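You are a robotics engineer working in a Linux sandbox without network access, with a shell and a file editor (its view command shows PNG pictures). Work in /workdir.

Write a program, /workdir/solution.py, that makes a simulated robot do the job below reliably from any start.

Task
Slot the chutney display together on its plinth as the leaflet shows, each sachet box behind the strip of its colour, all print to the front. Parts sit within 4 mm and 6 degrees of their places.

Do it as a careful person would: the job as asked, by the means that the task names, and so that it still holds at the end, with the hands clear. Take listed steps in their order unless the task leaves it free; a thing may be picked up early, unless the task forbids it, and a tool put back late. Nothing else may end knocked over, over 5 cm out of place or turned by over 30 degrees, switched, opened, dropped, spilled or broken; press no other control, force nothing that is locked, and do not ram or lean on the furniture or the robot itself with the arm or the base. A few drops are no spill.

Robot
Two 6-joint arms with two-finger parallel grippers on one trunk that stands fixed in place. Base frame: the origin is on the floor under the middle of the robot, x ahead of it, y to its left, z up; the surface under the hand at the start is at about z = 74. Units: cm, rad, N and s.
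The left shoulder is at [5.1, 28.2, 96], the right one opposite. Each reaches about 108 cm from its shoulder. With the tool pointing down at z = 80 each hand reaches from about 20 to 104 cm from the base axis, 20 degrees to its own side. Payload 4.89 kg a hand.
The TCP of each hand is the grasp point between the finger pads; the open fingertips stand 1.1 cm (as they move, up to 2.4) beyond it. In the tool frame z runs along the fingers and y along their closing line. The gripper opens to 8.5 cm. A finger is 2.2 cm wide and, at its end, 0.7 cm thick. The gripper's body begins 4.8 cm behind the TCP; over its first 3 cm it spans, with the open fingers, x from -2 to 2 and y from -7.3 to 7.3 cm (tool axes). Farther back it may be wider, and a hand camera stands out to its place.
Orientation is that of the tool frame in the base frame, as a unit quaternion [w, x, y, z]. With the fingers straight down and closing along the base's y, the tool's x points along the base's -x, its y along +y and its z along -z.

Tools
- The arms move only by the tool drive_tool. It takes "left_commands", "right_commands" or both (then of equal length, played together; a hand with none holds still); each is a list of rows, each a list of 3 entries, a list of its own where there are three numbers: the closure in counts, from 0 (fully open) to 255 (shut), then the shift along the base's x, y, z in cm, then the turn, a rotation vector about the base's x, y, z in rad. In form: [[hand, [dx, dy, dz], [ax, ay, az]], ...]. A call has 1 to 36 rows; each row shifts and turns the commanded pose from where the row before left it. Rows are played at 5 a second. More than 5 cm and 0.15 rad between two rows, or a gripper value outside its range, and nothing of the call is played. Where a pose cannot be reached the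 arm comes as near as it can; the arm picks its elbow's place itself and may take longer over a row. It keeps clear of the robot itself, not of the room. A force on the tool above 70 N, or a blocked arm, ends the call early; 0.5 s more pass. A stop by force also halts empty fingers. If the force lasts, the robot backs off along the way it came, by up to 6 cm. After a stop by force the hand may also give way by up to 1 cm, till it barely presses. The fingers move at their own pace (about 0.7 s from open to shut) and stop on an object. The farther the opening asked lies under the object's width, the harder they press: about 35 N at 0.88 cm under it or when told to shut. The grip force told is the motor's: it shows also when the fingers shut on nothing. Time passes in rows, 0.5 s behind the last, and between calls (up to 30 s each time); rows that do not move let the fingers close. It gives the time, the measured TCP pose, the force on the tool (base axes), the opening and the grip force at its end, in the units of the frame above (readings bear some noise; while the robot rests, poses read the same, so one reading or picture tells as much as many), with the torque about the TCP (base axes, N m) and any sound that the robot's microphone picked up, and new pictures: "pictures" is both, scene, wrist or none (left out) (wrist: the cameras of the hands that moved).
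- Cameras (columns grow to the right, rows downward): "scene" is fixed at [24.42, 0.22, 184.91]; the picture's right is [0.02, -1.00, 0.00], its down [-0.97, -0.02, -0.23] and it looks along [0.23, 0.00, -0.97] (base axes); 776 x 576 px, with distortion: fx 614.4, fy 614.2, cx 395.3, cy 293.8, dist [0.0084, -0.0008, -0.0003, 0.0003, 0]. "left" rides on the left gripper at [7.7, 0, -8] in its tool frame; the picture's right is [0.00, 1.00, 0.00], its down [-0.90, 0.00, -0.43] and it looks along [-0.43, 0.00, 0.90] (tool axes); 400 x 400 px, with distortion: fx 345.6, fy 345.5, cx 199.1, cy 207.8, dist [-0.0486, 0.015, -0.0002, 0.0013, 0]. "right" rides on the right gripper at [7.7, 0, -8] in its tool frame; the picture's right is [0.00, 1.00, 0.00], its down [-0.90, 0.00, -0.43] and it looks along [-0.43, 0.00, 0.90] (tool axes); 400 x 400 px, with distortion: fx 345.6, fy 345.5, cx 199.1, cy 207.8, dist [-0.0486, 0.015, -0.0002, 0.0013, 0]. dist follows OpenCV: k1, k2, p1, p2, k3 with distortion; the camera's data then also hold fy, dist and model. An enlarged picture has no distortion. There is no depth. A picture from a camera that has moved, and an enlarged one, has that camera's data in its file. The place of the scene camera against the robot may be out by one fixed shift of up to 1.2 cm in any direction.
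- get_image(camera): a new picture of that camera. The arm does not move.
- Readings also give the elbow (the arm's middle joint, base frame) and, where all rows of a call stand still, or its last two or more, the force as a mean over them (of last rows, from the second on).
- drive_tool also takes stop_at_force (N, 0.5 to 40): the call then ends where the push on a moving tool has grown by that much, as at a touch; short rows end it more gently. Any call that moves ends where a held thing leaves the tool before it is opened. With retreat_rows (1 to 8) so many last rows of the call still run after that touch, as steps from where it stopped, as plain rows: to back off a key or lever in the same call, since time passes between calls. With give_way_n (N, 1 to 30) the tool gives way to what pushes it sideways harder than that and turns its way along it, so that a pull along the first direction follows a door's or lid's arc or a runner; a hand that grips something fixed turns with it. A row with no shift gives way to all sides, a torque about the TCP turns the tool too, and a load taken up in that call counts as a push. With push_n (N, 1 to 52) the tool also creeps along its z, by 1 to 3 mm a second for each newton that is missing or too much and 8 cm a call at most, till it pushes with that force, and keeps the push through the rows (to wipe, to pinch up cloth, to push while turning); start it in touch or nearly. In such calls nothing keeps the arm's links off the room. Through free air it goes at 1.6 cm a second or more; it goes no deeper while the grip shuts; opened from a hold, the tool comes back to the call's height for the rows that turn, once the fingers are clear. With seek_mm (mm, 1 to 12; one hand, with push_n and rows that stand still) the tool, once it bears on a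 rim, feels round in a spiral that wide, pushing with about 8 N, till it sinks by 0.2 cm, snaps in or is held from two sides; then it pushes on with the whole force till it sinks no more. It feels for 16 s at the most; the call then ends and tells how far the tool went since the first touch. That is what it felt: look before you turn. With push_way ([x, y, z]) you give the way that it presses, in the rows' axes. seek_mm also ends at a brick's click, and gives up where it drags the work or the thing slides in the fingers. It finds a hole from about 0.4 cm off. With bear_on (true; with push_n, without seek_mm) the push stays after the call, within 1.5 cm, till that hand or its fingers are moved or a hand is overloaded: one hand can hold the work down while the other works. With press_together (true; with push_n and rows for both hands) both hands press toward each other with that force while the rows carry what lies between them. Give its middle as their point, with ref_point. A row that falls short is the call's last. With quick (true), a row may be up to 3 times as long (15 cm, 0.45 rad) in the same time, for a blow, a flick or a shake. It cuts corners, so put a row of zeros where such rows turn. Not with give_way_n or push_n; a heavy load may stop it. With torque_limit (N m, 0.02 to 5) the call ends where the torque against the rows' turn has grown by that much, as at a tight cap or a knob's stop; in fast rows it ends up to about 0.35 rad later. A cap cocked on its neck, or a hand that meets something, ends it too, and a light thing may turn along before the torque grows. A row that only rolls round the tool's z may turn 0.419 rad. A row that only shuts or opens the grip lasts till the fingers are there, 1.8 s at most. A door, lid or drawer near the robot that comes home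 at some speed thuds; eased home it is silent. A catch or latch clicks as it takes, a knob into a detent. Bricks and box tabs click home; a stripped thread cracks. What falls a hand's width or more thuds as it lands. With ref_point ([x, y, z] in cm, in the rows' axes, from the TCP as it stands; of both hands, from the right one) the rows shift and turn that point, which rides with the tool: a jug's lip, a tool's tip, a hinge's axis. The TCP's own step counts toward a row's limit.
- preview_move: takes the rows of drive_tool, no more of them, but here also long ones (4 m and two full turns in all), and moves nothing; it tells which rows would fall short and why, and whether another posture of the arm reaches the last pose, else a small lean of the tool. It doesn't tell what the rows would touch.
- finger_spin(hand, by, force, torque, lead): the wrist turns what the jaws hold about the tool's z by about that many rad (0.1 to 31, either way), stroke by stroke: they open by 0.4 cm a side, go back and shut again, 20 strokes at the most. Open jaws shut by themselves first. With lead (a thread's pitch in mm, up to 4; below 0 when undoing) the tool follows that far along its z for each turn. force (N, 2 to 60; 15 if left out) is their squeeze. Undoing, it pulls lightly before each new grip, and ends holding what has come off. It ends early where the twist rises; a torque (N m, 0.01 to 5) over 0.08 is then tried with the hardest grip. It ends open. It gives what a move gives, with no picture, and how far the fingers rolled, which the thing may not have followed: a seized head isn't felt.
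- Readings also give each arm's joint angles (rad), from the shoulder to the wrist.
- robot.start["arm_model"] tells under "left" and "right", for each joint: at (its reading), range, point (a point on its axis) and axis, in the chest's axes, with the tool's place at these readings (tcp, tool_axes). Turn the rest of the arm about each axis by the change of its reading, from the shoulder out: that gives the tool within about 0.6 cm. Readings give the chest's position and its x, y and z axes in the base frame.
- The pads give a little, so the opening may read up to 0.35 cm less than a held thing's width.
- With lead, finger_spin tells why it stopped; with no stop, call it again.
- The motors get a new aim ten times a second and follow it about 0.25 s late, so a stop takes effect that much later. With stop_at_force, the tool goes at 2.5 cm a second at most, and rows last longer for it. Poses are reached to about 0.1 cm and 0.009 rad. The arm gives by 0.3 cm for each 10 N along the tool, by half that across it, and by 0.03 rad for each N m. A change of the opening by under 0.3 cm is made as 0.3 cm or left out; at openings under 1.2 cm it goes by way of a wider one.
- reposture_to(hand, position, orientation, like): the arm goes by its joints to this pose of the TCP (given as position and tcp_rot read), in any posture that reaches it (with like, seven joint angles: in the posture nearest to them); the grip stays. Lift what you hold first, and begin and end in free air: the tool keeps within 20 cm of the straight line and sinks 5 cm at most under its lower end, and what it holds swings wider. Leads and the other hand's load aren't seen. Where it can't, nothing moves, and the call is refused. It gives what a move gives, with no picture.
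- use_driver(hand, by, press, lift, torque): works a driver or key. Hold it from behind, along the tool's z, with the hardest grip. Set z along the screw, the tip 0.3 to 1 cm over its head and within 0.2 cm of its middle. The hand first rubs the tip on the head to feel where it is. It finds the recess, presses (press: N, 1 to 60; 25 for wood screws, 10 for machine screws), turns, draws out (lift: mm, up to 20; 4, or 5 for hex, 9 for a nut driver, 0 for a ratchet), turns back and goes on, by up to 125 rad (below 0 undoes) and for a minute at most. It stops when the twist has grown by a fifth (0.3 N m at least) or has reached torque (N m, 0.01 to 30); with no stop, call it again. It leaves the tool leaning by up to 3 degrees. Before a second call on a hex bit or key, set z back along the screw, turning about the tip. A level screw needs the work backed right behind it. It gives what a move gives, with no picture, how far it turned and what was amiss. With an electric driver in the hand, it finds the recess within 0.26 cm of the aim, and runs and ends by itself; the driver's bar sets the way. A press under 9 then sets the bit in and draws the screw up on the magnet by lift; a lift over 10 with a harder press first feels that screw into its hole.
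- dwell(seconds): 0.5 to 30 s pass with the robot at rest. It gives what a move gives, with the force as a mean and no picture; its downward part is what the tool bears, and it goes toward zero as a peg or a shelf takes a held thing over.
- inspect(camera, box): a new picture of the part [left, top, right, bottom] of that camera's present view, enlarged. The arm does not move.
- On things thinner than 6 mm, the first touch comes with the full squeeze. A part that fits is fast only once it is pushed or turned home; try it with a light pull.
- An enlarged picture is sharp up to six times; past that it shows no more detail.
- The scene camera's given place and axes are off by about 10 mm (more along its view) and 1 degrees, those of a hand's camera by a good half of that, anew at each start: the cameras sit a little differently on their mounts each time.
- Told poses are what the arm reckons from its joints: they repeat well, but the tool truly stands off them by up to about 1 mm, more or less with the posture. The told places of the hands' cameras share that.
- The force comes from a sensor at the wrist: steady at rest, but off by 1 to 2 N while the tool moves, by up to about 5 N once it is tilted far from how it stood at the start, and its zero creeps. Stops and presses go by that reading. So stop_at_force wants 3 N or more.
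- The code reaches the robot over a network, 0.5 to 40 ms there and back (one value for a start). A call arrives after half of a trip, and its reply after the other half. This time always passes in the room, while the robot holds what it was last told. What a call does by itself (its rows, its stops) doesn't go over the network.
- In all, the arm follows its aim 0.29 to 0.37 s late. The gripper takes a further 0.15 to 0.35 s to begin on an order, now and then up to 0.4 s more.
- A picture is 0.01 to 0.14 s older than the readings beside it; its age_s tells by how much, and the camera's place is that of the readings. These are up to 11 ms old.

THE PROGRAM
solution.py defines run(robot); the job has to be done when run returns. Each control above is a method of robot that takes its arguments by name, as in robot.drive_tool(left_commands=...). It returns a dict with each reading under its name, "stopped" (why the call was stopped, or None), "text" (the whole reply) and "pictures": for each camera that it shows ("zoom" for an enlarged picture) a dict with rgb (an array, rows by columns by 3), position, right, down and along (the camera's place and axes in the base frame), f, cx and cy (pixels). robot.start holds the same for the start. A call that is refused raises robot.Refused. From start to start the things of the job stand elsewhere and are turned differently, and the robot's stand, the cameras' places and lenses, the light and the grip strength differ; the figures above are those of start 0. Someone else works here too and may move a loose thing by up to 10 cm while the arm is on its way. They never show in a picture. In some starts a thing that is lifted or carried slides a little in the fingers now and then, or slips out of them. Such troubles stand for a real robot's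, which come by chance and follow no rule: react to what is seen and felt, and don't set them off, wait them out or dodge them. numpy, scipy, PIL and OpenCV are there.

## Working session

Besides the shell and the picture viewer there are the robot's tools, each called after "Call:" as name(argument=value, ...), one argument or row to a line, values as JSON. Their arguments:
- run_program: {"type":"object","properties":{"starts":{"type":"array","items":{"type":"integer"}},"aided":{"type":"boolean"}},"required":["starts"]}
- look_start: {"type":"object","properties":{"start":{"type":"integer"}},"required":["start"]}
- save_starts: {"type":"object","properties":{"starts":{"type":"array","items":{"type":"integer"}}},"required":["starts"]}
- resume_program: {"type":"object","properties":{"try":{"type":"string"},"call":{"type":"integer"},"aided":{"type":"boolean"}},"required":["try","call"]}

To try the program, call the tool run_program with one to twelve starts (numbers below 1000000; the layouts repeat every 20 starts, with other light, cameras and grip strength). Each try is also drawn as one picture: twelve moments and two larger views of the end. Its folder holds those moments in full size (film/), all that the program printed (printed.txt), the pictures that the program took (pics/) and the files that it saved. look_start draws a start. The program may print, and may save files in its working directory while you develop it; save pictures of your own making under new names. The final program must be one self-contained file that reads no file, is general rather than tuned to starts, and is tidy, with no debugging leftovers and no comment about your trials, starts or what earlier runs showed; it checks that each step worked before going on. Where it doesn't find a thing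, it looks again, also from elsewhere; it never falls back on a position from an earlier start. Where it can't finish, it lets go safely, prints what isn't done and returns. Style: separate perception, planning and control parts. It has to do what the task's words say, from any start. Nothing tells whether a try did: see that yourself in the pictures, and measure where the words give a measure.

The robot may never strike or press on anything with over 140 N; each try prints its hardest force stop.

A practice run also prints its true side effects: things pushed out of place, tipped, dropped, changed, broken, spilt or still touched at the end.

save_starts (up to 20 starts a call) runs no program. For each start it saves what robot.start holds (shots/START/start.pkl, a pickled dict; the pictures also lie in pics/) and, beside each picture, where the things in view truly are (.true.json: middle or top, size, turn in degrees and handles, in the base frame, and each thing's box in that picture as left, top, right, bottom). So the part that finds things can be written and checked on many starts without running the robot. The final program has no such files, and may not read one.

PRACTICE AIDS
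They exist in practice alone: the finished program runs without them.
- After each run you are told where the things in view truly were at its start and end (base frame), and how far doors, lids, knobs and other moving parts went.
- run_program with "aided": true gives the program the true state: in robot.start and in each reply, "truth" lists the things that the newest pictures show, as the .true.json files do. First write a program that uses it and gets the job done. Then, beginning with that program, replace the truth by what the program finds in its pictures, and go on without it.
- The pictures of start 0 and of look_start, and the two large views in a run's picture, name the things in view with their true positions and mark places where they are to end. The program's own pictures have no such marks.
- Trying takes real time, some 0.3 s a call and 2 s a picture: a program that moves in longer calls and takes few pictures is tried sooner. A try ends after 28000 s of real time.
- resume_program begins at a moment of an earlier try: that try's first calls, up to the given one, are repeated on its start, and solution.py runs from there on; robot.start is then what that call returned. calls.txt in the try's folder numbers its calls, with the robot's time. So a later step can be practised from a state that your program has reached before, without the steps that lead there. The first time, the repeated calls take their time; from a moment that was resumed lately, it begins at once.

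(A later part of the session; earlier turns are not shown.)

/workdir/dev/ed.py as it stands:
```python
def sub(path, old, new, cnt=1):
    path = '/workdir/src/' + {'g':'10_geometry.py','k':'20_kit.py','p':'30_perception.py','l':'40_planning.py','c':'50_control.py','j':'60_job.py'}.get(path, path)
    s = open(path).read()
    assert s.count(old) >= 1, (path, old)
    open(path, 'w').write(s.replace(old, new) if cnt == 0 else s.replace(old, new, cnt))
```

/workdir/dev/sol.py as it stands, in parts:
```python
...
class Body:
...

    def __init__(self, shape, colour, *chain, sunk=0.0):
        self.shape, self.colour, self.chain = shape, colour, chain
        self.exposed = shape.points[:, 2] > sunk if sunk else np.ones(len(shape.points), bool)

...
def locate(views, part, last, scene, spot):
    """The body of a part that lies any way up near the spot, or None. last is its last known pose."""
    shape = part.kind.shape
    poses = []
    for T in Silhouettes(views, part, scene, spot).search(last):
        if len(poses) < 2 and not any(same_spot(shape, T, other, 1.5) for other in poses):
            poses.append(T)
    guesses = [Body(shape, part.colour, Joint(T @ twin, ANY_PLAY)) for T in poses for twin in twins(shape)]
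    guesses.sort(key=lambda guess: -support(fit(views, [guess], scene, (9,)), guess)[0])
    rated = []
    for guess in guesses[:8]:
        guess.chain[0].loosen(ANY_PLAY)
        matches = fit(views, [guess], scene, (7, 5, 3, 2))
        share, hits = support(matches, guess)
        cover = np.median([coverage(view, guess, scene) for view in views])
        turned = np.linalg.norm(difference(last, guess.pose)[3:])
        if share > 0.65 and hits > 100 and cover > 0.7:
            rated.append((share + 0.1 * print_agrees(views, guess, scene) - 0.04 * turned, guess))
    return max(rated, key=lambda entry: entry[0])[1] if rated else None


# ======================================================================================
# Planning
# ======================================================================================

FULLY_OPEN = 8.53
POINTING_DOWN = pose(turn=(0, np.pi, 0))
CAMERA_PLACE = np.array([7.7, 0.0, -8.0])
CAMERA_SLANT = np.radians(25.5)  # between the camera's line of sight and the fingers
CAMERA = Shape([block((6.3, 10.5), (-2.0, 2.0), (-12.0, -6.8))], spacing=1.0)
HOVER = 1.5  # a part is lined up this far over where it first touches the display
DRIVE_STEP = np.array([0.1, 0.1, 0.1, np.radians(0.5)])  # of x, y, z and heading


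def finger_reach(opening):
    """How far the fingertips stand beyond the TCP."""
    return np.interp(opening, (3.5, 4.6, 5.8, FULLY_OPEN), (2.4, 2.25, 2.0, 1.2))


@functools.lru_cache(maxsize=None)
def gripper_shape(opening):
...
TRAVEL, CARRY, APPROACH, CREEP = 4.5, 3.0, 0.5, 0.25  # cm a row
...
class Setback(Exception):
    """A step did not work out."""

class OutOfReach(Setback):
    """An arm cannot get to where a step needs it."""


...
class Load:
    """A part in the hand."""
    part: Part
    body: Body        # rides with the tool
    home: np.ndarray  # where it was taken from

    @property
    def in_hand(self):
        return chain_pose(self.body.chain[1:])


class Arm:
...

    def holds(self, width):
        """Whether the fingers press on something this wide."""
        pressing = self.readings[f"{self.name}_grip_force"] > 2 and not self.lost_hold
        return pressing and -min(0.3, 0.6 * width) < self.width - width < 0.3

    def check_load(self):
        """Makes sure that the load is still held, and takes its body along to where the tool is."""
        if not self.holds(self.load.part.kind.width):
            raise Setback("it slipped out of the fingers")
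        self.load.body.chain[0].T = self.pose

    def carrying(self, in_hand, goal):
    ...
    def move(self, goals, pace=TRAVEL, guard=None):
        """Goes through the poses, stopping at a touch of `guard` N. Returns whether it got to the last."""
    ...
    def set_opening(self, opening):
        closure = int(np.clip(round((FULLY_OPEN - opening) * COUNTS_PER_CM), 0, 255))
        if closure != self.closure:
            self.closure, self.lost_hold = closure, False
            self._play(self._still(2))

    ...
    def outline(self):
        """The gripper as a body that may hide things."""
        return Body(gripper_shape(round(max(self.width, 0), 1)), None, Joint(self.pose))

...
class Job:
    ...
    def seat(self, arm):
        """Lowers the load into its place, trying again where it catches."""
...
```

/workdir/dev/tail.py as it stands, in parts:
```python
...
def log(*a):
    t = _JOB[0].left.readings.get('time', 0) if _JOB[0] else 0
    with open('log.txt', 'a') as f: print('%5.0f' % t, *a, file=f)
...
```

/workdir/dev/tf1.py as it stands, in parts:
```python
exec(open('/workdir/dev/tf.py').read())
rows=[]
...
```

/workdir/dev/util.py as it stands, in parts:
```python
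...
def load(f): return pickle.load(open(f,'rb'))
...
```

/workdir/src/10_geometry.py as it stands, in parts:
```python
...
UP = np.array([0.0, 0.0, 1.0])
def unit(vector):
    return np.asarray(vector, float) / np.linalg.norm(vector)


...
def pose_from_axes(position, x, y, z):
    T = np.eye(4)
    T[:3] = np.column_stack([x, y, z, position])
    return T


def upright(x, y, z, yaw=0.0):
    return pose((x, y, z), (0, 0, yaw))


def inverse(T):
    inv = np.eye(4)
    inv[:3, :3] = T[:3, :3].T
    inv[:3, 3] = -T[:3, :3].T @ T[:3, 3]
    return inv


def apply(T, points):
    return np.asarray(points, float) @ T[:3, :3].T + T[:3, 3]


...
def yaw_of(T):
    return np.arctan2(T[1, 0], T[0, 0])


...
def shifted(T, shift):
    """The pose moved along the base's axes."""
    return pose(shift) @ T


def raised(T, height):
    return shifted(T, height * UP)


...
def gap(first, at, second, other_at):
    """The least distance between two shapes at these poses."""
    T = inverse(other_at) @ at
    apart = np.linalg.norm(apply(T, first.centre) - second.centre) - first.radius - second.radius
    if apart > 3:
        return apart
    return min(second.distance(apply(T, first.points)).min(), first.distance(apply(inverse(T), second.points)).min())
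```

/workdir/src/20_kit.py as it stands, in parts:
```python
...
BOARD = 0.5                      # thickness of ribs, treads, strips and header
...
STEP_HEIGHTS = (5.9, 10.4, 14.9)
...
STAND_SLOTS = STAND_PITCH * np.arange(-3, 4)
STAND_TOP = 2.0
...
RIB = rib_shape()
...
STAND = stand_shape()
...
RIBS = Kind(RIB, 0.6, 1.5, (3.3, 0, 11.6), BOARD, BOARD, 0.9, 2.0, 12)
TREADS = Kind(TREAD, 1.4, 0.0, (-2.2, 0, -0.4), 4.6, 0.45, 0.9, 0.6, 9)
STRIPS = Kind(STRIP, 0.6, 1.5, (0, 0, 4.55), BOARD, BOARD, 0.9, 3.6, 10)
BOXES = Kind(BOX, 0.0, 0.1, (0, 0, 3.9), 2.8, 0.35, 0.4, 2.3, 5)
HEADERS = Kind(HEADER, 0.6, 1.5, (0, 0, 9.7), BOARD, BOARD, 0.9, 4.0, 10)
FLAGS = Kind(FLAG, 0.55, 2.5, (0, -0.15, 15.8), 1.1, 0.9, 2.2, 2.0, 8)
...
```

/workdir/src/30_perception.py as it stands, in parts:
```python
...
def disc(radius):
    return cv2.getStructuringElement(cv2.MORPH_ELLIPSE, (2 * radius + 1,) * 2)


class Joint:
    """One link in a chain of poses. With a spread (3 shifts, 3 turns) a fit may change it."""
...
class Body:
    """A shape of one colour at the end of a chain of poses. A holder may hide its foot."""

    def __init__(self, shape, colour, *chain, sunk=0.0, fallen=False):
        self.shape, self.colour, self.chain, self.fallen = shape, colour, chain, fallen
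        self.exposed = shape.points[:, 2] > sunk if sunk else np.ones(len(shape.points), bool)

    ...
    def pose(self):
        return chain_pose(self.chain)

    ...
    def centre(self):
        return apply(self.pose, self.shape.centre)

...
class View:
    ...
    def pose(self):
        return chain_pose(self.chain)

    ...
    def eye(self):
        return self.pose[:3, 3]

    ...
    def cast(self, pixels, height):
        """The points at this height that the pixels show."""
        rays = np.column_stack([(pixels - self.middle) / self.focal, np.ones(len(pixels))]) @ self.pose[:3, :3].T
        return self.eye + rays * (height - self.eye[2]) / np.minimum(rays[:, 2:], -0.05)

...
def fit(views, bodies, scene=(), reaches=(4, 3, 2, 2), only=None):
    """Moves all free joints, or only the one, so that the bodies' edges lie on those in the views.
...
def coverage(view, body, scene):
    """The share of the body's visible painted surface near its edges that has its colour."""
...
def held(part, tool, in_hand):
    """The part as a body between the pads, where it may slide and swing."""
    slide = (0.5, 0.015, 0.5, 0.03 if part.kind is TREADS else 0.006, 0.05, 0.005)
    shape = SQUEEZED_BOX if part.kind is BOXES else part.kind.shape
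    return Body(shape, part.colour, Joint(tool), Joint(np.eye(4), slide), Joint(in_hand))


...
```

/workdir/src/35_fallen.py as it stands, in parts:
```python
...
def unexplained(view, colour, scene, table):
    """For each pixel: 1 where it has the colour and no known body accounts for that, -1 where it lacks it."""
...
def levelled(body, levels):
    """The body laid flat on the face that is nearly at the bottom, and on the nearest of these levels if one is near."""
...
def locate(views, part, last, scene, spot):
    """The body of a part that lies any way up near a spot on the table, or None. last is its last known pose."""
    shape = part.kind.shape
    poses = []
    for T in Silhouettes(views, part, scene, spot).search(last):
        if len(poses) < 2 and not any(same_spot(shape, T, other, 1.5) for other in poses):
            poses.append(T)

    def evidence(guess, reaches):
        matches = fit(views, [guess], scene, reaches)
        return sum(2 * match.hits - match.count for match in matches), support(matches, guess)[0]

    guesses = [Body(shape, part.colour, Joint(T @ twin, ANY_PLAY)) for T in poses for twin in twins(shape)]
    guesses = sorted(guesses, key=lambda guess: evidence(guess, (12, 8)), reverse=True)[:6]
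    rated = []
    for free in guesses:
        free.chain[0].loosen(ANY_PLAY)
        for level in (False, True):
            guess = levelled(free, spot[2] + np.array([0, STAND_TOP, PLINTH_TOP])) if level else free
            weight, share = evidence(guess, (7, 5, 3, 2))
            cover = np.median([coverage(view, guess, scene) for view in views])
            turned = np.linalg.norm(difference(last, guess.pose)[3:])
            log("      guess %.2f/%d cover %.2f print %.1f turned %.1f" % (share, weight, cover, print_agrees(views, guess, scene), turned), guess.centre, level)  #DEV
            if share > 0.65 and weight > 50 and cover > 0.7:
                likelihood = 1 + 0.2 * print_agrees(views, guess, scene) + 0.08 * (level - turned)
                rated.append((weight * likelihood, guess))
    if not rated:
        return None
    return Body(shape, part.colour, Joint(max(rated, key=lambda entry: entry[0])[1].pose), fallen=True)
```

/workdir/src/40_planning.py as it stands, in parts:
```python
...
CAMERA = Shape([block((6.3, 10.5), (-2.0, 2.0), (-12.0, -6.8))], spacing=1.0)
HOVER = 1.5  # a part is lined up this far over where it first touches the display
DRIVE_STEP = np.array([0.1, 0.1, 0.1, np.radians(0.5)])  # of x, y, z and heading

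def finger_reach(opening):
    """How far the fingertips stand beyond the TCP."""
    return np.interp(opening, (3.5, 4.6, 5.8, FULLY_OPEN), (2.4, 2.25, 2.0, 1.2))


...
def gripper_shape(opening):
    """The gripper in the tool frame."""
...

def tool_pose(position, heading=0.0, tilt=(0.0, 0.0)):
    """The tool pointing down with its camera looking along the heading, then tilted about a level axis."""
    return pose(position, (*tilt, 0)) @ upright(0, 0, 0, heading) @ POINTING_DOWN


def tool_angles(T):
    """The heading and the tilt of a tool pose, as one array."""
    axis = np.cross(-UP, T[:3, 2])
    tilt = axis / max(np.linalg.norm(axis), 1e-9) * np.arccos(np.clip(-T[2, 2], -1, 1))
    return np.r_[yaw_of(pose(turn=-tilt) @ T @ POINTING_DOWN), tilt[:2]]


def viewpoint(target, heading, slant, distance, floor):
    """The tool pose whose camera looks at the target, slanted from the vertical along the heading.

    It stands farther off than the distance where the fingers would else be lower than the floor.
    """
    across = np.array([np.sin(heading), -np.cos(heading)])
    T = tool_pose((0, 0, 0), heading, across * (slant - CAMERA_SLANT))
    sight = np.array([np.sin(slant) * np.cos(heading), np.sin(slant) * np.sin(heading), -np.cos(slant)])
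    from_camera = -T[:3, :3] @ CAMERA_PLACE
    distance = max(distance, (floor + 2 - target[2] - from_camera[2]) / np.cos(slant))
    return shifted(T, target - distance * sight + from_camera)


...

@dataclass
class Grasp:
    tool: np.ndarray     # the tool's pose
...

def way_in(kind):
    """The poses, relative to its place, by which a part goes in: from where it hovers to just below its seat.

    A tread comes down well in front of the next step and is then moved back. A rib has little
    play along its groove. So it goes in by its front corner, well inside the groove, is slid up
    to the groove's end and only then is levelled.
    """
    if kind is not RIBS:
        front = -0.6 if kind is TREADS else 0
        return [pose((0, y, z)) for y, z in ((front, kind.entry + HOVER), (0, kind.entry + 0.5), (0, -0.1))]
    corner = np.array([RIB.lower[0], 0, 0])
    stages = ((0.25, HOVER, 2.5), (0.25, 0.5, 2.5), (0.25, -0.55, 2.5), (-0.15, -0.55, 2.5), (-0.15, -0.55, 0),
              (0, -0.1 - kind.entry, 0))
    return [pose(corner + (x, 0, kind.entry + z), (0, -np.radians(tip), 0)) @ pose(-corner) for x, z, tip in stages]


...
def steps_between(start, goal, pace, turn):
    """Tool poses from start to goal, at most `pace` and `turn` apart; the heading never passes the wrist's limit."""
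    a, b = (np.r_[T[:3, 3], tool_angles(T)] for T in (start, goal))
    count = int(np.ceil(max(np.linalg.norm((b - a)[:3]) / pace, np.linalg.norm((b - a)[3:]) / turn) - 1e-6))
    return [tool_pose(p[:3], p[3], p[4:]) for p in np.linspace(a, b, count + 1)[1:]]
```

```bash
cd /workdir && cp -r src /tmp/src_028 && python3 - <<'EOF'
import sys; sys.path.insert(0,'/workdir/dev')
from ed import sub
s=open('src/40_planning.py').read()
a=s.index('@dataclass\nclass Grasp:'); b=s.index('def way_in(kind):')
s=s[:a]+s[b:]
s=s.replace('''def tool_pose(position,''','''def hand_shapes(opening):
    return gripper_shape(round(opening, 1)), CAMERA


def hand_points(opening):
    return np.vstack([shape.points for shape in hand_shapes(opening)])


def backed(T, distance):
    """The tool pose drawn back along the fingers."""
    return T @ pose((0, 0, -distance))


def tool_pose(position,''',1)
s=s.replace('''def viewpoint(target''','''def workable(T):
    """Whether the wrist is well within its range at this tool pose."""
    heading, *tilt = tool_angles(T)
    return abs(heading) < MOST_HEADING and np.linalg.norm(tilt) < MOST_TILT


def viewpoint(target''',1)
s=s.replace('''DRIVE_STEP = np''','''MOST_HEADING, MOST_TILT = np.radians(160), np.radians(56)
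DRIVE_STEP = np''',1)
s=s.replace('''def way_in(kind):
    """The poses, relative to its place, by which a part goes in: from where it hovers to just below its seat.

    A tread comes down well in front of the next step and is then moved back. A rib has little
    play along its groove. So it goes in by its front corner, well inside the groove, is slid up
    to the groove's end and only then is levelled.
    """
    if kind is not RIBS:
        front = -0.6 if kind is TREADS else 0
        return [pose((0, y, z)) for y, z in ((front, kind.entry + HOVER), (0, kind.entry + 0.5), (0, -0.1))]
    corner = np.array([RIB.lower[0], 0, 0])
    stages = ((0.25, HOVER, 2.5), (0.25, 0.5, 2.5), (0.25, -0.55, 2.5), (-0.15, -0.55, 2.5), (-0.15, -0.55, 0),
              (0, -0.1 - kind.entry, 0))
    return [pose(corner + (x, 0, kind.entry + z), (0, -np.radians(tip), 0)) @ pose(-corner) for x, z, tip in stages]
''','''def by_corner(shape, depth, play):
    """The poses, relative to its seat, by which a board goes into a groove hardly longer than itself.

    It goes in by one corner, well inside the groove, is slid up to the groove's end and only then is levelled.
    """
    corner, end = np.array([shape.lower[0], 0, 0]), -0.1 - play
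    stages = ((0.25 + play, HOVER, 2.5), (0.25 + play, 0.5, 2.5), (0.25 + play, -0.55, 2.5), (end, -0.55, 2.5),
              (end, -0.55, 0), (0, -0.1 - depth, 0))
    return [pose(corner + (x, 0, depth + z), (0, -np.radians(tip), 0)) @ pose(-corner) for x, z, tip in stages]


def way_in(kind):
    """The poses, relative to its place, by which a part goes in: from where it hovers to just below its seat.

    A tread comes down well in front of the next step and is then moved back.
    """
    if kind is RIBS:
        return by_corner(RIB, kind.entry, 0.0)
    front = -0.6 if kind is TREADS else 0
    return [pose((0, y, z)) for y, z in ((front, kind.entry + HOVER), (0, kind.entry + 0.5), (0, -0.1))]


def way_home(kind):
    """The same for the holder in which the part came."""
    if kind in (STRIPS, HEADERS):
        return by_corner(kind.shape, STAND_TOP - kind.rest, 0.1)
    return [pose((0, 0, z)) for z in (kind.sunk + HOVER, kind.sunk + 0.5, 0)]
''',1)
s=s.replace("corner, end = np.array([shape.lower[0], 0, 0]), -0.1 - play","corner, end = np.array([shape.lower[0], 0, 0]), -0.15 - play")
s+='''

def swept(points, start, goal):
    """Where points given in the tool frame lie, from the TCP, while the tool turns from one pose to the other."""
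    return np.vstack([points @ T[:3, :3].T for T in [start, goal] + steps_between(start, goal, np.inf, 0.3)])
'''
open('src/40_planning.py','w').write(s)

open('src/45_grasps.py','w').write('''

# ---- Grasps ----

SHIFTS = (0, 2.2, -2.2)  # of a grip along the part
SHALLOW_BITE, DEEP_BITE = 1.4, 3.0
REGRASP_COST = 2.0

# Where a part that lies on its face can be gripped across: points between the pads, closing direction, width.
CROSSWISE = {
    RIBS: ([(-8.6, 0, 2.95)], UP, 5.9),
    STRIPS: ([(x, 0, 3.0) for x in (-9.2, -4.5, 4.5, 9.2)], UP, 6.0),
    BOXES: ([(x, 0, 2.8) for x in (-5, -2.2, 2.2, 5)], UP, 5.6),
    FLAGS: ([(0, 0, z) for z in (7, 9, 11)], np.array([1.0, 0, 0]), 0.8),
}


@dataclass(frozen=True, eq=False)
class Grasp:
    """A way to take a part. Its poses are the tool's, in the part's frame."""
    way: list         # by which the open fingers come to the part as it lies
    grip: np.ndarray  # once the part is held
    width: float      # of the part between the pads
    opening: float    # of the fingers on their way
    depth: float      # how far the part stands up between them
    cost: float       # how much worse it is than the plainest grasp
    final: bool       # whether the part can be set into its place so

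    @property
    def ready(self):
        return backed(self.way[0], self.depth + 2.5)

    @property
    def tips(self):
        return apply(self.grip, finger_reach(self.width) * UP)


def pinch(tips, along, across, width):
    """The tool pose with its fingertips at a point, pointing along one direction and closing across the other."""
    return pose_from_axes(tips - finger_reach(width) * along, np.cross(across, along), across, along)


def grasps_from_above(kind, shifts=(0,), lift=0.0):
    """The usual grasps, with the camera over either end. For tight rows there are narrower ones too."""
    ways = [(kind.width + 2.2, 0, 0)]  # opening, step aside, lean about the part's length
    if kind is BOXES:
        ways = [(3.9, 0, 0)] + [(3.3, aside, 0) for aside in (0, -0.1, 0.1)]
    elif kind is TREADS:
        ways = [(5.9, 0, 0)] + [(5.4, 0, lean) for lean in (0, 0.1, -0.1)]
    x, y, z = np.add(kind.grip, lift * UP)
    depth = (STEP_HEIGHTS[-1] + BOARD if kind is RIBS else kind.shape.upper[2]) - z
    for rank, (opening, aside, lean) in enumerate(ways):
        for shift, end in itertools.product((0,) if kind is FLAGS else shifts, (1, -1)):
            tips = pose((shift + (x * end if x < 0 else x), y, z), (lean, 0, 0))
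            grip = tips @ pinch(np.zeros(3), -UP, (0, -end, 0), kind.width)
            yield Grasp([shifted(grip, (0, aside, 0))], grip, kind.width, opening, depth,
                        0.1 * (rank + abs(shift)), True)


def grasps_by_faces(shape):
    """Grasps of a flat part by its two faces, from all round its outline."""
    size = shape.upper - shape.lower
    normal, width = np.eye(3)[size.argmin()], size.min()
    for angle, offset in itertools.product(np.arange(8) * np.pi / 4, (0, 2.2, -2.2, 4.5, -4.5, 7, -7, 9, -9)):
        along = Rotation.from_rotvec(angle * normal).apply((1, 0, 0))
        beside = np.cross(normal, along)
        line = shape.centre + offset * beside + np.arange(-16, 16, 0.1)[:, None] * along
        line = line[shape.distance(line) < 0.05]
        for bite, side in itertools.product((DEEP_BITE, SHALLOW_BITE) if len(line) else (), (1, -1)):
            tips = line[0] + bite * along
            pad = np.array([tips - a * along + b * beside for a in (0.1, 0.6, 1.1) for b in (-0.9, -0.3, 0.3, 0.9)])
            if np.mean(shape.distance(pad) < 0.05) > 0.7:
                grip = pinch(tips, along, side * normal, width)
                cost = 0.06 * np.linalg.norm(tips - shape.centre) + 0.2 * (DEEP_BITE - bite)
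                for extra in (2.0, 1.1):
                    yield Grasp([grip], grip, width, width + extra, bite, cost + 0.3 * (2.0 - extra), False)


def grasps_by_edges(kind):
    """Grasps across a part's breadth, from over either face."""
    points, across, width = CROSSWISE[kind]
    length = np.cross((0, 1, 0), across)
    leans = (0, 0.15, -0.15, 0.3, -0.3) if kind in (RIBS, STRIPS) else (0,)
    for point, face, side, beyond, lean in itertools.product(points, (1, -1), (1, -1), (1.05, 0.25, 0.1), leans):
        along = np.array([0.0, face, 0.0])
        grip = pose(point, lean * length) @ pinch(beyond * along, along, side * across, width)
        cost = 0.06 * np.linalg.norm(point - kind.shape.centre) + 2 * abs(lean) + 0.1 / (0.1 + beyond)
        yield Grasp([grip], grip, width, width + 1.4, beyond + kind.shape.thickness / 2, cost, False)


def scoops(shape, grasp):
    """Variants of a shallow grasp by the faces for a board that lies too flat for it.

    The fingers come in steeper than the board lies. The lower one raises the near edge till both are in line.
    """
    along, across = grasp.grip[:3, 2], grasp.grip[:3, 1]
    for top, slant in itertools.product((1, -1), np.radians((20, 35, 45, 55))):
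        near = grasp.tips - grasp.depth * along - top * across * BOARD / 2
        far = near + along * ((shape.points - near) @ along).max()
        arc = [pose(far, angle * top * np.cross(across, along)) @ pose(-far) for angle in np.linspace(0, slant, 6)]
        opening = (BOARD + grasp.depth * np.sin(slant)) / np.cos(slant) + 1
        last = arc[-1] @ grasp.grip @ pose((0, top * (opening - BOARD) / 2, 0))
        way = [shifted(last, apply(T, near) - apply(arc[-1], near)) for T in arc]
        yield Grasp([way[0] @ pose((0, -0.3 * top, 0))] + way, grasp.grip, BOARD, opening, grasp.depth,
                    grasp.cost + 0.5 + 1.5 * slant, along[2] < -0.99 and abs(near[0]) < 2.5)


@functools.lru_cache(maxsize=None)
def all_grasps(kind):
    """The grasps of a part that lies any way up. What a tread lies on is not known, so the tips stay above that."""
    shape = kind.shape
    grasps = list(grasps_from_above(kind, SHIFTS, -kind.grip[2] if kind is TREADS else 0.0))
    by_faces = [] if kind is FLAGS else list(grasps_by_faces(shape))
    for grasp in by_faces:
        plain = grasp.depth == SHALLOW_BITE and grasp.opening > 2 and np.abs(grasp.grip[:3, 2]).max() > 0.99
        if plain and kind in (STRIPS, HEADERS):
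            grasps += scoops(shape, grasp)
    return grasps + by_faces + (list(grasps_by_edges(kind)) if kind in CROSSWISE else [])


def gaps(tool, opening, obstacles):
    """Yields how far the hand is from each obstacle."""
    for body, shape in itertools.product(obstacles, hand_shapes(opening)):
        yield gap(shape, tool, body.shape, body.pose)


def plan_grasps(kind, body, place, obstacles, side):
    """Ways for the arm on this side to take a stored body and set it at the place, best first.

    Of those with room enough, the plainest comes first, with the camera away from the other arm.
    """
    rated = []
    for grasp in grasps_from_above(kind):
        tool, set_down = body.pose @ grasp.way[0], place @ grasp.grip
        room = min(gaps(tool, grasp.opening, obstacles), default=np.inf)
        if room > 0.05 and workable(tool) and workable(set_down):
            rated.append(((-min(room, 0.3), grasp.cost, side * set_down[1, 0] < -0.5), grasp))
    return [grasp for _, grasp in sorted(rated, key=lambda entry: entry[0])]


def crowds(board, strip):
    """Whether a taller board leaves the hand no room to take the strip."""
    grasp = next(grasps_from_above(STRIPS))
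    return min(gaps(strip.pose @ grasp.grip, grasp.opening, [board])) < 0.3


class Site:
    """The room in which a hand works: over the table, among known bodies and round the kit as it first stood.

    Other things may stand beside the kit, and a wall behind it.
    """

    def __init__(self, table, extent, obstacles):
        self.table, (self.lower, self.upper), self.obstacles = table, extent, obstacles

    def overstep(self, tool, opening):
        """How far the low part of the hand reaches out beside the kit; infinite where the wrist leans out behind it."""
        if backed(tool, 30)[0, 3] > max(tool[0, 3] + 6, self.upper[0]):
            return np.inf
        points = apply(tool, hand_points(opening))
        low = points[points[:, 2] < self.table + 22, 1]
        return np.maximum(self.lower[1] - 3 - low, low - self.upper[1] - 3).max(initial=0)

    def clear(self, tools, opening, margin, further=()):
        """Whether the hand keeps the margin at all these poses, from some further bodies too."""
        points = hand_points(opening)
        return all(apply(tool, points)[:, 2].min() > self.table + margin
                   and all(room > margin for room in gaps(tool, opening, [*further, *self.obstacles]))
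                   for tool in tools)

    def allows(self, grasp, body, margin):
        """Whether the hand can come down to the body for this grasp, and shut."""
        way, ready = [body.pose @ T for T in grasp.way], body.pose @ grasp.ready
        coming = [way[0], backed(way[0], 1.5), ready] + [raised(ready, height) for height in (4, 9, 15)]
        return (self.clear(coming, grasp.opening, margin, [body]) and self.clear(way[2::2], grasp.opening, margin)
                and self.clear([backed(way[-1], 0.2)], grasp.width, 0.1))


def plan_rescues(kind, body, place, site, failed):
    """Yields grasps that have room by a body that lies any way up, best first. Failed ones count against their like."""
    rated = []
    for grasp in all_grasps(kind):
        tool = body.pose @ grasp.way[0]
        if workable(tool):
            cost = (grasp.cost + np.linalg.norm(tool_angles(tool)[1:]) + 0.25 * site.overstep(tool, grasp.opening)
                    + REGRASP_COST * (not fit_to_set(grasp, place))
                    + sum(np.linalg.norm(grasp.tips - other.tips) < 3 for other in failed))
            rated += [(cost, 0.35, grasp), (cost + 0.7, 0.08, grasp)]
    for cost, margin, grasp in sorted(rated, key=lambda entry: entry[0]):
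        if cost < 12 and site.allows(grasp, body, margin):
            if fit_to_set(grasp, place) or any(plan_handovers(kind, grasp, grasp.grip, place, side) for side in (1, -1)):
                yield grasp


def fit_to_set(grasp, place):
    return grasp.final and workable(place @ grasp.grip)


def plan_handovers(kind, grasp, tool, place, side):
    """Ways to pass on a part that the hand on this side holds with the tool at this pose in the part's frame.

    Each is the other hand's grasp, and the part's pose about the middle between the hands. These slant in
    from their own sides. The best comes first.
    """
    rated = []
    hand = [Body(shape, None, Joint(tool)) for shape in hand_shapes(grasp.width + 1.5)]
    for taking in grasps_from_above(kind, SHIFTS):
        grip = taking.grip
        if taking.opening > kind.width + 1 and fit_to_set(taking, place) and 0.85 > tool[:3, 2] @ grip[:3, 2] > -0.37:
            room = min(min(gaps(backed(grip, distance), taking.opening, hand)) for distance in (0, 4))
            up = -unit(tool[:3, 2] + grip[:3, 2])
            left = side * unit(grip[:3, 2] - tool[:3, 2])
            middle = pose_from_axes((tool + grip)[:3, 3] / 2, np.cross(left, up), left, up)
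            for turn in (0, 0.45, -0.45):
                T = upright(0, 0, 0, turn) @ inverse(middle)
                if room > 0.8 and workable(T @ tool) and workable(T @ grip):
                    rated.append((taking.cost + abs(turn) - 0.3 * min(room, 2.5), taking, T))
    return [entry[1:] for entry in sorted(rated, key=lambda entry: entry[0])]


def plan_pushes(body, site):
    """Yields ways to slide a body along with the shut fingers, the shortest first.

    Each is the tool's poses at the start and at the end, and the body as it then lies.
    """
    shape, T = body.shape, body.pose
    level = [unit(axis * (1, 1, 0)) for axis in T[:3, :3].T if abs(axis[2]) < 0.2]
    points = apply(T, shape.points)
    height = max(points[:, 2].min() + 0.2, body.centre[2] - 1)

    def buried(shift):
        return sum((other.shape.distance(apply(inverse(other.pose), points + shift + 0.25 * UP)) == 0).sum()
                   for other in site.obstacles)

    for distance, axis, sign in itertools.product((3, 4.5, 6.5, 9, 12), level, (1, -1)):
        way = sign * axis
        line = body.centre - np.arange(0, 15, 0.05)[:, None] * way
        tips = line[shape.distance(apply(inverse(T), line)) < 0.05][-1] - PUSHER * way
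        tips[2] = height
        moved = Body(shape, body.colour, Joint(shifted(T, distance * way)))
        if max(buried(step * way) for step in np.arange(0.5, distance + 0.1, 0.5)) > buried(0) + 2:
            continue
        for side in (1, -1):
            touch = pinch(tips, -UP, side * way, 0)
            start, end = shifted(touch, -1.5 * way), shifted(touch, distance * way)
            path = [raised(start, 8), start, touch, shifted(touch, distance / 2 * way), end, raised(end, 5)]
            if workable(touch) and site.clear(path, 0, 0.1) and site.clear([start], 0, 0.3, [body]) | True:
                yield start, end, moved
                break
''')
EOF
```

```text
(no output)
```

```bash
cd /workdir && ls -la src && diff <(cat /tmp/src_028/40_planning.py) src/40_planning.py | head -80; tail -32 src/45_grasps.py
```

```text
total 124
drwxr-xr-x 2 agent agent  4096 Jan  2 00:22 .
drwxr-xr-x 9 agent agent  4096 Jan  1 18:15 ..
-rw-r--r-- 1 agent agent   665 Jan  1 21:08 00_head.py
-rw-r--r-- 1 agent agent  8258 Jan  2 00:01 10_geometry.py
-rw-r--r-- 1 agent agent  6909 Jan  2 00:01 20_kit.py
-rw-r--r-- 1 agent agent 26488 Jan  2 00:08 30_perception.py
-rw-r--r-- 1 agent agent  7692 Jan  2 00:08 35_fallen.py
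-rw-r--r-- 1 agent agent  7570 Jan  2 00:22 40_planning.py
-rw-r--r-- 1 agent agent 12867 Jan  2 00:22 45_grasps.py
-rw-r--r-- 1 agent agent  6729 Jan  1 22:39 50_control.py
-rw-r--r-- 1 agent agent 23487 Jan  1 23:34 60_job.py
12a13
> MOST_HEADING, MOST_TILT = np.radians(160), np.radians(56)
34a36,48
> def hand_shapes(opening):
>     return gripper_shape(round(opening, 1)), CAMERA
> 
> 
> def hand_points(opening):
>     return np.vstack([shape.points for shape in hand_shapes(opening)])
> 
> 
> def backed(T, distance):
>     """The tool pose drawn back along the fingers."""
>     return T @ pose((0, 0, -distance))
> 
> 
46a61,66
> def workable(T):
>     """Whether the wrist is well within its range at this tool pose."""
>     heading, *tilt = tool_angles(T)
>     return abs(heading) < MOST_HEADING and np.linalg.norm(tilt) < MOST_TILT
> 
> 
76,102c96,97
< @dataclass
< class Grasp:
<     tool: np.ndarray     # the tool's pose
<     in_hand: np.ndarray  # the part's pose in the tool frame once it is gripped
<     opening: float
<     room: float = 0.0    # between the hand and the nearest other part
< 
< 
< def grip_pose(kind, camera_end, lean=0.0):
<     """The tool's pose in the part's frame, with the camera over its +x (1) or -x (-1) end.
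< 
<     The lean is about the part's length, through the fingertips.
<     """
<     x, y, z = kind.grip
<     tips = pose((x * camera_end if x < 0 else x, y, z), (lean, 0, 0))
<     return tips @ pose_from_axes(finger_reach(kind.width) * UP, (camera_end, 0, 0), (0, -camera_end, 0), -UP)
< 
< 
< def grip_depth(kind):
<     """How far the part stands up between the fingers."""
<     return (STEP_HEIGHTS[-1] + BOARD if kind is RIBS else kind.shape.upper[2]) - kind.grip[2]
< 
< 
< def room_for_hand(tool, opening, obstacles):
<     shapes = (gripper_shape(opening), CAMERA)
<     return min([gap(shape, tool, body.shape, body.pose) for body in obstacles for shape in shapes], default=np.inf)
< 
---
> def by_corner(shape, depth, play):
>     """The poses, relative to its seat, by which a board goes into a groove hardly longer than itself.
104,107c99
< def plan_grasps(kind, body, place, obstacles, side):
<     """Ways for the arm on this side to take the body from above and set it at the place, best first.
< 
<     Of those with room enough, the plainest comes first, with the camera away from the other arm.
---
>     It goes in by one corner, well inside the groove, is slid up to the groove's end and only then is levelled.
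109,128c101,104
<     ways = [(round(kind.width + 2.2, 1), 0, 0)]  # opening, step aside, lean
<     if kind is BOXES:
<         ways = [(3.9, 0, 0)] + [(3.3, aside, 0) for aside in (0, -0.1, 0.1)]
<     elif kind is TREADS:
<         ways = [(5.9, 0, 0)] + [(5.4, 0, lean) for lean in (0, 0.1, -0.1)]
<     rated = []
<     for rank, (opening, aside, lean) in enumerate(ways):
<         for end in (1, -1):
<             grip = grip_pose(kind, end, lean)
<             tool = body.pose @ pose((0, aside, 0)) @ grip
<             if max(abs(tool_angles(T)[0]) for T in (tool, place @ grip)) < np.radians(160):
<                 grasp = Grasp(tool, inverse(grip), opening, room_for_hand(tool, opening, obstacles))
<                 inward = side * (place @ grip)[1, 0] < -0.5
<                 rated.append(((-min(grasp.room, 0.3), rank, inward), grasp))
<     return [grasp for _, grasp in sorted(rated, key=lambda entry: entry[0])]
< 
< 
< def crowds(board, strip):
    return [entry[1:] for entry in sorted(rated, key=lambda entry: entry[0])]


def plan_pushes(body, site):
    """Yields ways to slide a body along with the shut fingers, the shortest first.

    Each is the tool's poses at the start and at the end, and the body as it then lies.
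    """
    shape, T = body.shape, body.pose
    level = [unit(axis * (1, 1, 0)) for axis in T[:3, :3].T if abs(axis[2]) < 0.2]
    points = apply(T, shape.points)
    height = max(points[:, 2].min() + 0.2, body.centre[2] - 1)

    def buried(shift):
        return sum((other.shape.distance(apply(inverse(other.pose), points + shift + 0.25 * UP)) == 0).sum()
                   for other in site.obstacles)

    for distance, axis, sign in itertools.product((3, 4.5, 6.5, 9, 12), level, (1, -1)):
        way = sign * axis
        line = body.centre - np.arange(0, 15, 0.05)[:, None] * way
        tips = line[shape.distance(apply(inverse(T), line)) < 0.05][-1] - PUSHER * way
        tips[2] = height
        moved = Body(shape, body.colour, Joint(shifted(T, distance * way)))
        if max(buried(step * way) for step in np.arange(0.5, distance + 0.1, 0.5)) > buried(0) + 2:
            continue
        for side in (1, -1):
            touch = pinch(tips, -UP, side * way, 0)
            start, end = shifted(touch, -1.5 * way), shifted(touch, distance * way)
            path = [raised(start, 8), start, touch, shifted(touch, distance / 2 * way), end, raised(end, 5)]
            if workable(touch) and site.clear(path, 0, 0.1) and site.clear([start], 0, 0.3, [body]) | True:
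                yield start, end, moved
                break
```

```bash
cd /workdir && python3 - <<'EOF'
import sys; sys.path.insert(0,'/workdir/dev')
from ed import sub
s=open('src/45_grasps.py').read()
a=s.index('def plan_pushes(body, site):')
s=s[:a]+'''def plan_pushes(body, site):
    """Yields ways to slide a body along with the shut fingers, the shortest first.

    Each is the tool's poses at the start and at the end, and the body as it then lies.
    """
    shape, T = body.shape, body.pose
    level = [unit(axis * (1, 1, 0)) for axis in T[:3, :3].T if abs(axis[2]) < 0.2]
    points = apply(T, shape.points)
    bottom = points[:, 2].min()
    under = np.array([[*body.centre[:2], bottom - 0.6]])

    def buried(spots):
        return sum((other.shape.distance(apply(inverse(other.pose), spots)) == 0).sum() for other in site.obstacles)

    for distance, axis, sign in itertools.product((3, 4.5, 6.5, 9, 12), level, (1, -1)):
        way = sign * axis
        rubs = [buried(points + step * way + 0.25 * UP) for step in np.arange(0, distance + 0.1, 0.5)]
        if max(rubs) > rubs[0] + 2 or buried(under + (distance + 1.5) * way) < buried(under):
            continue
        line = body.centre - np.arange(0, 15, 0.05)[:, None] * way
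        tips = line[shape.distance(apply(inverse(T), line)) < 0.05][-1] - FINGERTIP * way
        tips[2] = max(bottom + 0.2, body.centre[2] - 1)
        touch = next(tool for tool in (pinch(tips, -UP, side * way, 0) for side in (1, -1))
                     if abs(tool_angles(tool)[0]) <= np.pi / 2 + 0.3)
        start, middle, end = (shifted(touch, share * way) for share in (-1.8, distance / 2, distance))
        if site.clear([raised(start, 8), start], 0, 0.1, [body]) and site.clear([touch, middle, end], 0, 0.1):
            yield start, end, Body(shape, body.colour, Joint(shifted(T, distance * way)))
'''
s=s.replace("REGRASP_COST = 2.0\n","REGRASP_COST = 2.0\nFINGERTIP = 0.7  # its thickness\n")
open('src/45_grasps.py','w').write(s)

# perception additions
sub('p','''    def __init__(self, shape, colour, *chain, sunk=0.0, fallen=False):
        self.shape, self.colour, self.chain, self.fallen = shape, colour, chain, fallen''','''    def __init__(self, shape, colour, *chain, sunk=0.0):
        self.shape, self.colour, self.chain = shape, colour, chain''')
sub('35_fallen.py','''    return Body(shape, part.colour, Joint(max(rated, key=lambda entry: entry[0])[1].pose), fallen=True)
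''','''    return max(rated, key=lambda entry: entry[0])[1]


def patches_of(view, colour, scene, table):
    """The spots on the table where the view shows a patch of the colour that no known body accounts for."""
    mask = (unexplained(view, colour, scene, table) > 0.5).astype(np.uint8)
    _, _, stats, middles = cv2.connectedComponentsWithStats(cv2.morphologyEx(mask, cv2.MORPH_OPEN, disc(2)))
    spots = view.cast(middles[1:], table)
    areas = stats[1:, cv2.CC_STAT_AREA] * (np.linalg.norm(spots - view.eye, axis=1) / view.focal[0]) ** 2
    return list(spots[areas > 8])


def find_stand(views, slot, table, scene):
    """The stand, from the pose of a board in any one of its slots; None where the views do not show it."""
    guesses = [Body(STAND, "wood", Joint(upright(*slot[:2, 3], table, yaw_of(slot)) @ pose((0, y, 0)),
                                         (0.5, 0.5, 0.01, 0.001, 0.001, 0.03))) for y in STAND_SLOTS]
    covers = [np.mean([coverage(view, guess, scene) for view in views]) for guess in guesses]
    log("   stand", np.array(covers))  #DEV
    stand = guesses[np.argmax(covers)]
    fit(views, [stand], scene, (8, 5, 3, 2))
    return stand if max(covers) > 0.4 else None
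''')

# control
sub('c','''    home: np.ndarray  # where it was taken from
''','''    grasp: Grasp
    home: np.ndarray  # where it stood in its holder
''')
sub('c','''    def holds(self, width):
        """Whether the fingers press on something this wide."""
        pressing = self.readings[f"{self.name}_grip_force"] > 2 and not self.lost_hold
        return pressing and -min(0.3, 0.6 * width) < self.width - width < 0.3

    def check_load(self):
        """Makes sure that the load is still held, and takes its body along to where the tool is."""
        if not self.holds(self.load.part.kind.width):
            raise Setback("it slipped out of the fingers")
        self.load.body.chain[0].T = self.pose
''','''    @property
    def holding(self):
        """Whether the fingers press on something as wide as the load."""
        width = self.load.grasp.width
        pressing = self.readings[f"{self.name}_grip_force"] > 2 and not self.lost_hold
        return pressing and -min(0.3, 0.6 * width) < self.width - width < 0.3

    def check_load(self):
        """Takes the load's body along to where the tool is, and makes sure that it is still held."""
        self.load.body.chain[0].T = self.pose
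        if not self.holding:
            raise Setback("it slipped out of the fingers")

    def grip(self, part, grasp, home):
        """Shuts the fingers on a part, which becomes the load."""
        self.set_opening(grasp.width - part.kind.squeeze)
        self.load = Load(part, held(part, self.pose, inverse(grasp.grip)), grasp, home)
        log("gripped", self.width, self.readings[f"{self.name}_grip_force"], self.force)  #DEV
        if not self.holding:
            raise Setback("the fingers did not close on it")

    def release(self, farther=3.0):
        """Opens the fingers a little and draws them back off the load."""
        load, self.load = self.load, None
        self.set_opening(max(load.grasp.width, self.width) + load.part.kind.slack)
        self.move([backed(self.aim, load.grasp.depth + farther)], APPROACH, guard=8)
''')
sub('c','''class OutOfReach(Setback):''','''class OutOfReach(Setback):''')
EOF
grep -n "holds\|grip_depth\|room_for_hand\|grasp\.\|release" src/60_job.py | head -50
```

```text
216:            above = raised(grasp.tool, grip_depth(part.kind) + 2.5)
217:            if grasp.room > 0.05 and arm.can_reach(self.path_to(arm, above) + [grasp.tool]):
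226:        arm.set_opening(grasp.opening)
232:        log("grasp", show(body), "opening", grasp.opening, "room %.2f" % grasp.room, np.degrees(tool_angles(grasp.tool)))  #DEV
233:        arm.set_opening(grasp.opening)
235:        if not arm.move([grasp.tool], APPROACH, guard=6):
240:        if not arm.holds(kind.width):
245:        if not arm.holds(kind.width):
251:        arm.load = Load(part, held(part, arm.pose, grasp.in_hand), upright(*body.pose[:3, 3], yaw_of(body.pose)))
268:    def release(self, arm, kind):
272:        arm.move([raised(arm.aim, grip_depth(kind) + 3)], APPROACH, guard=8)
291:        self.release(arm, kind)
371:                if kind in (HEADERS, FLAGS) and arm.pose[2, 3] > level and arm.holds(kind.width):
433:        self.release(arm, part.kind)
445:                self.release(arm, part.kind)
```

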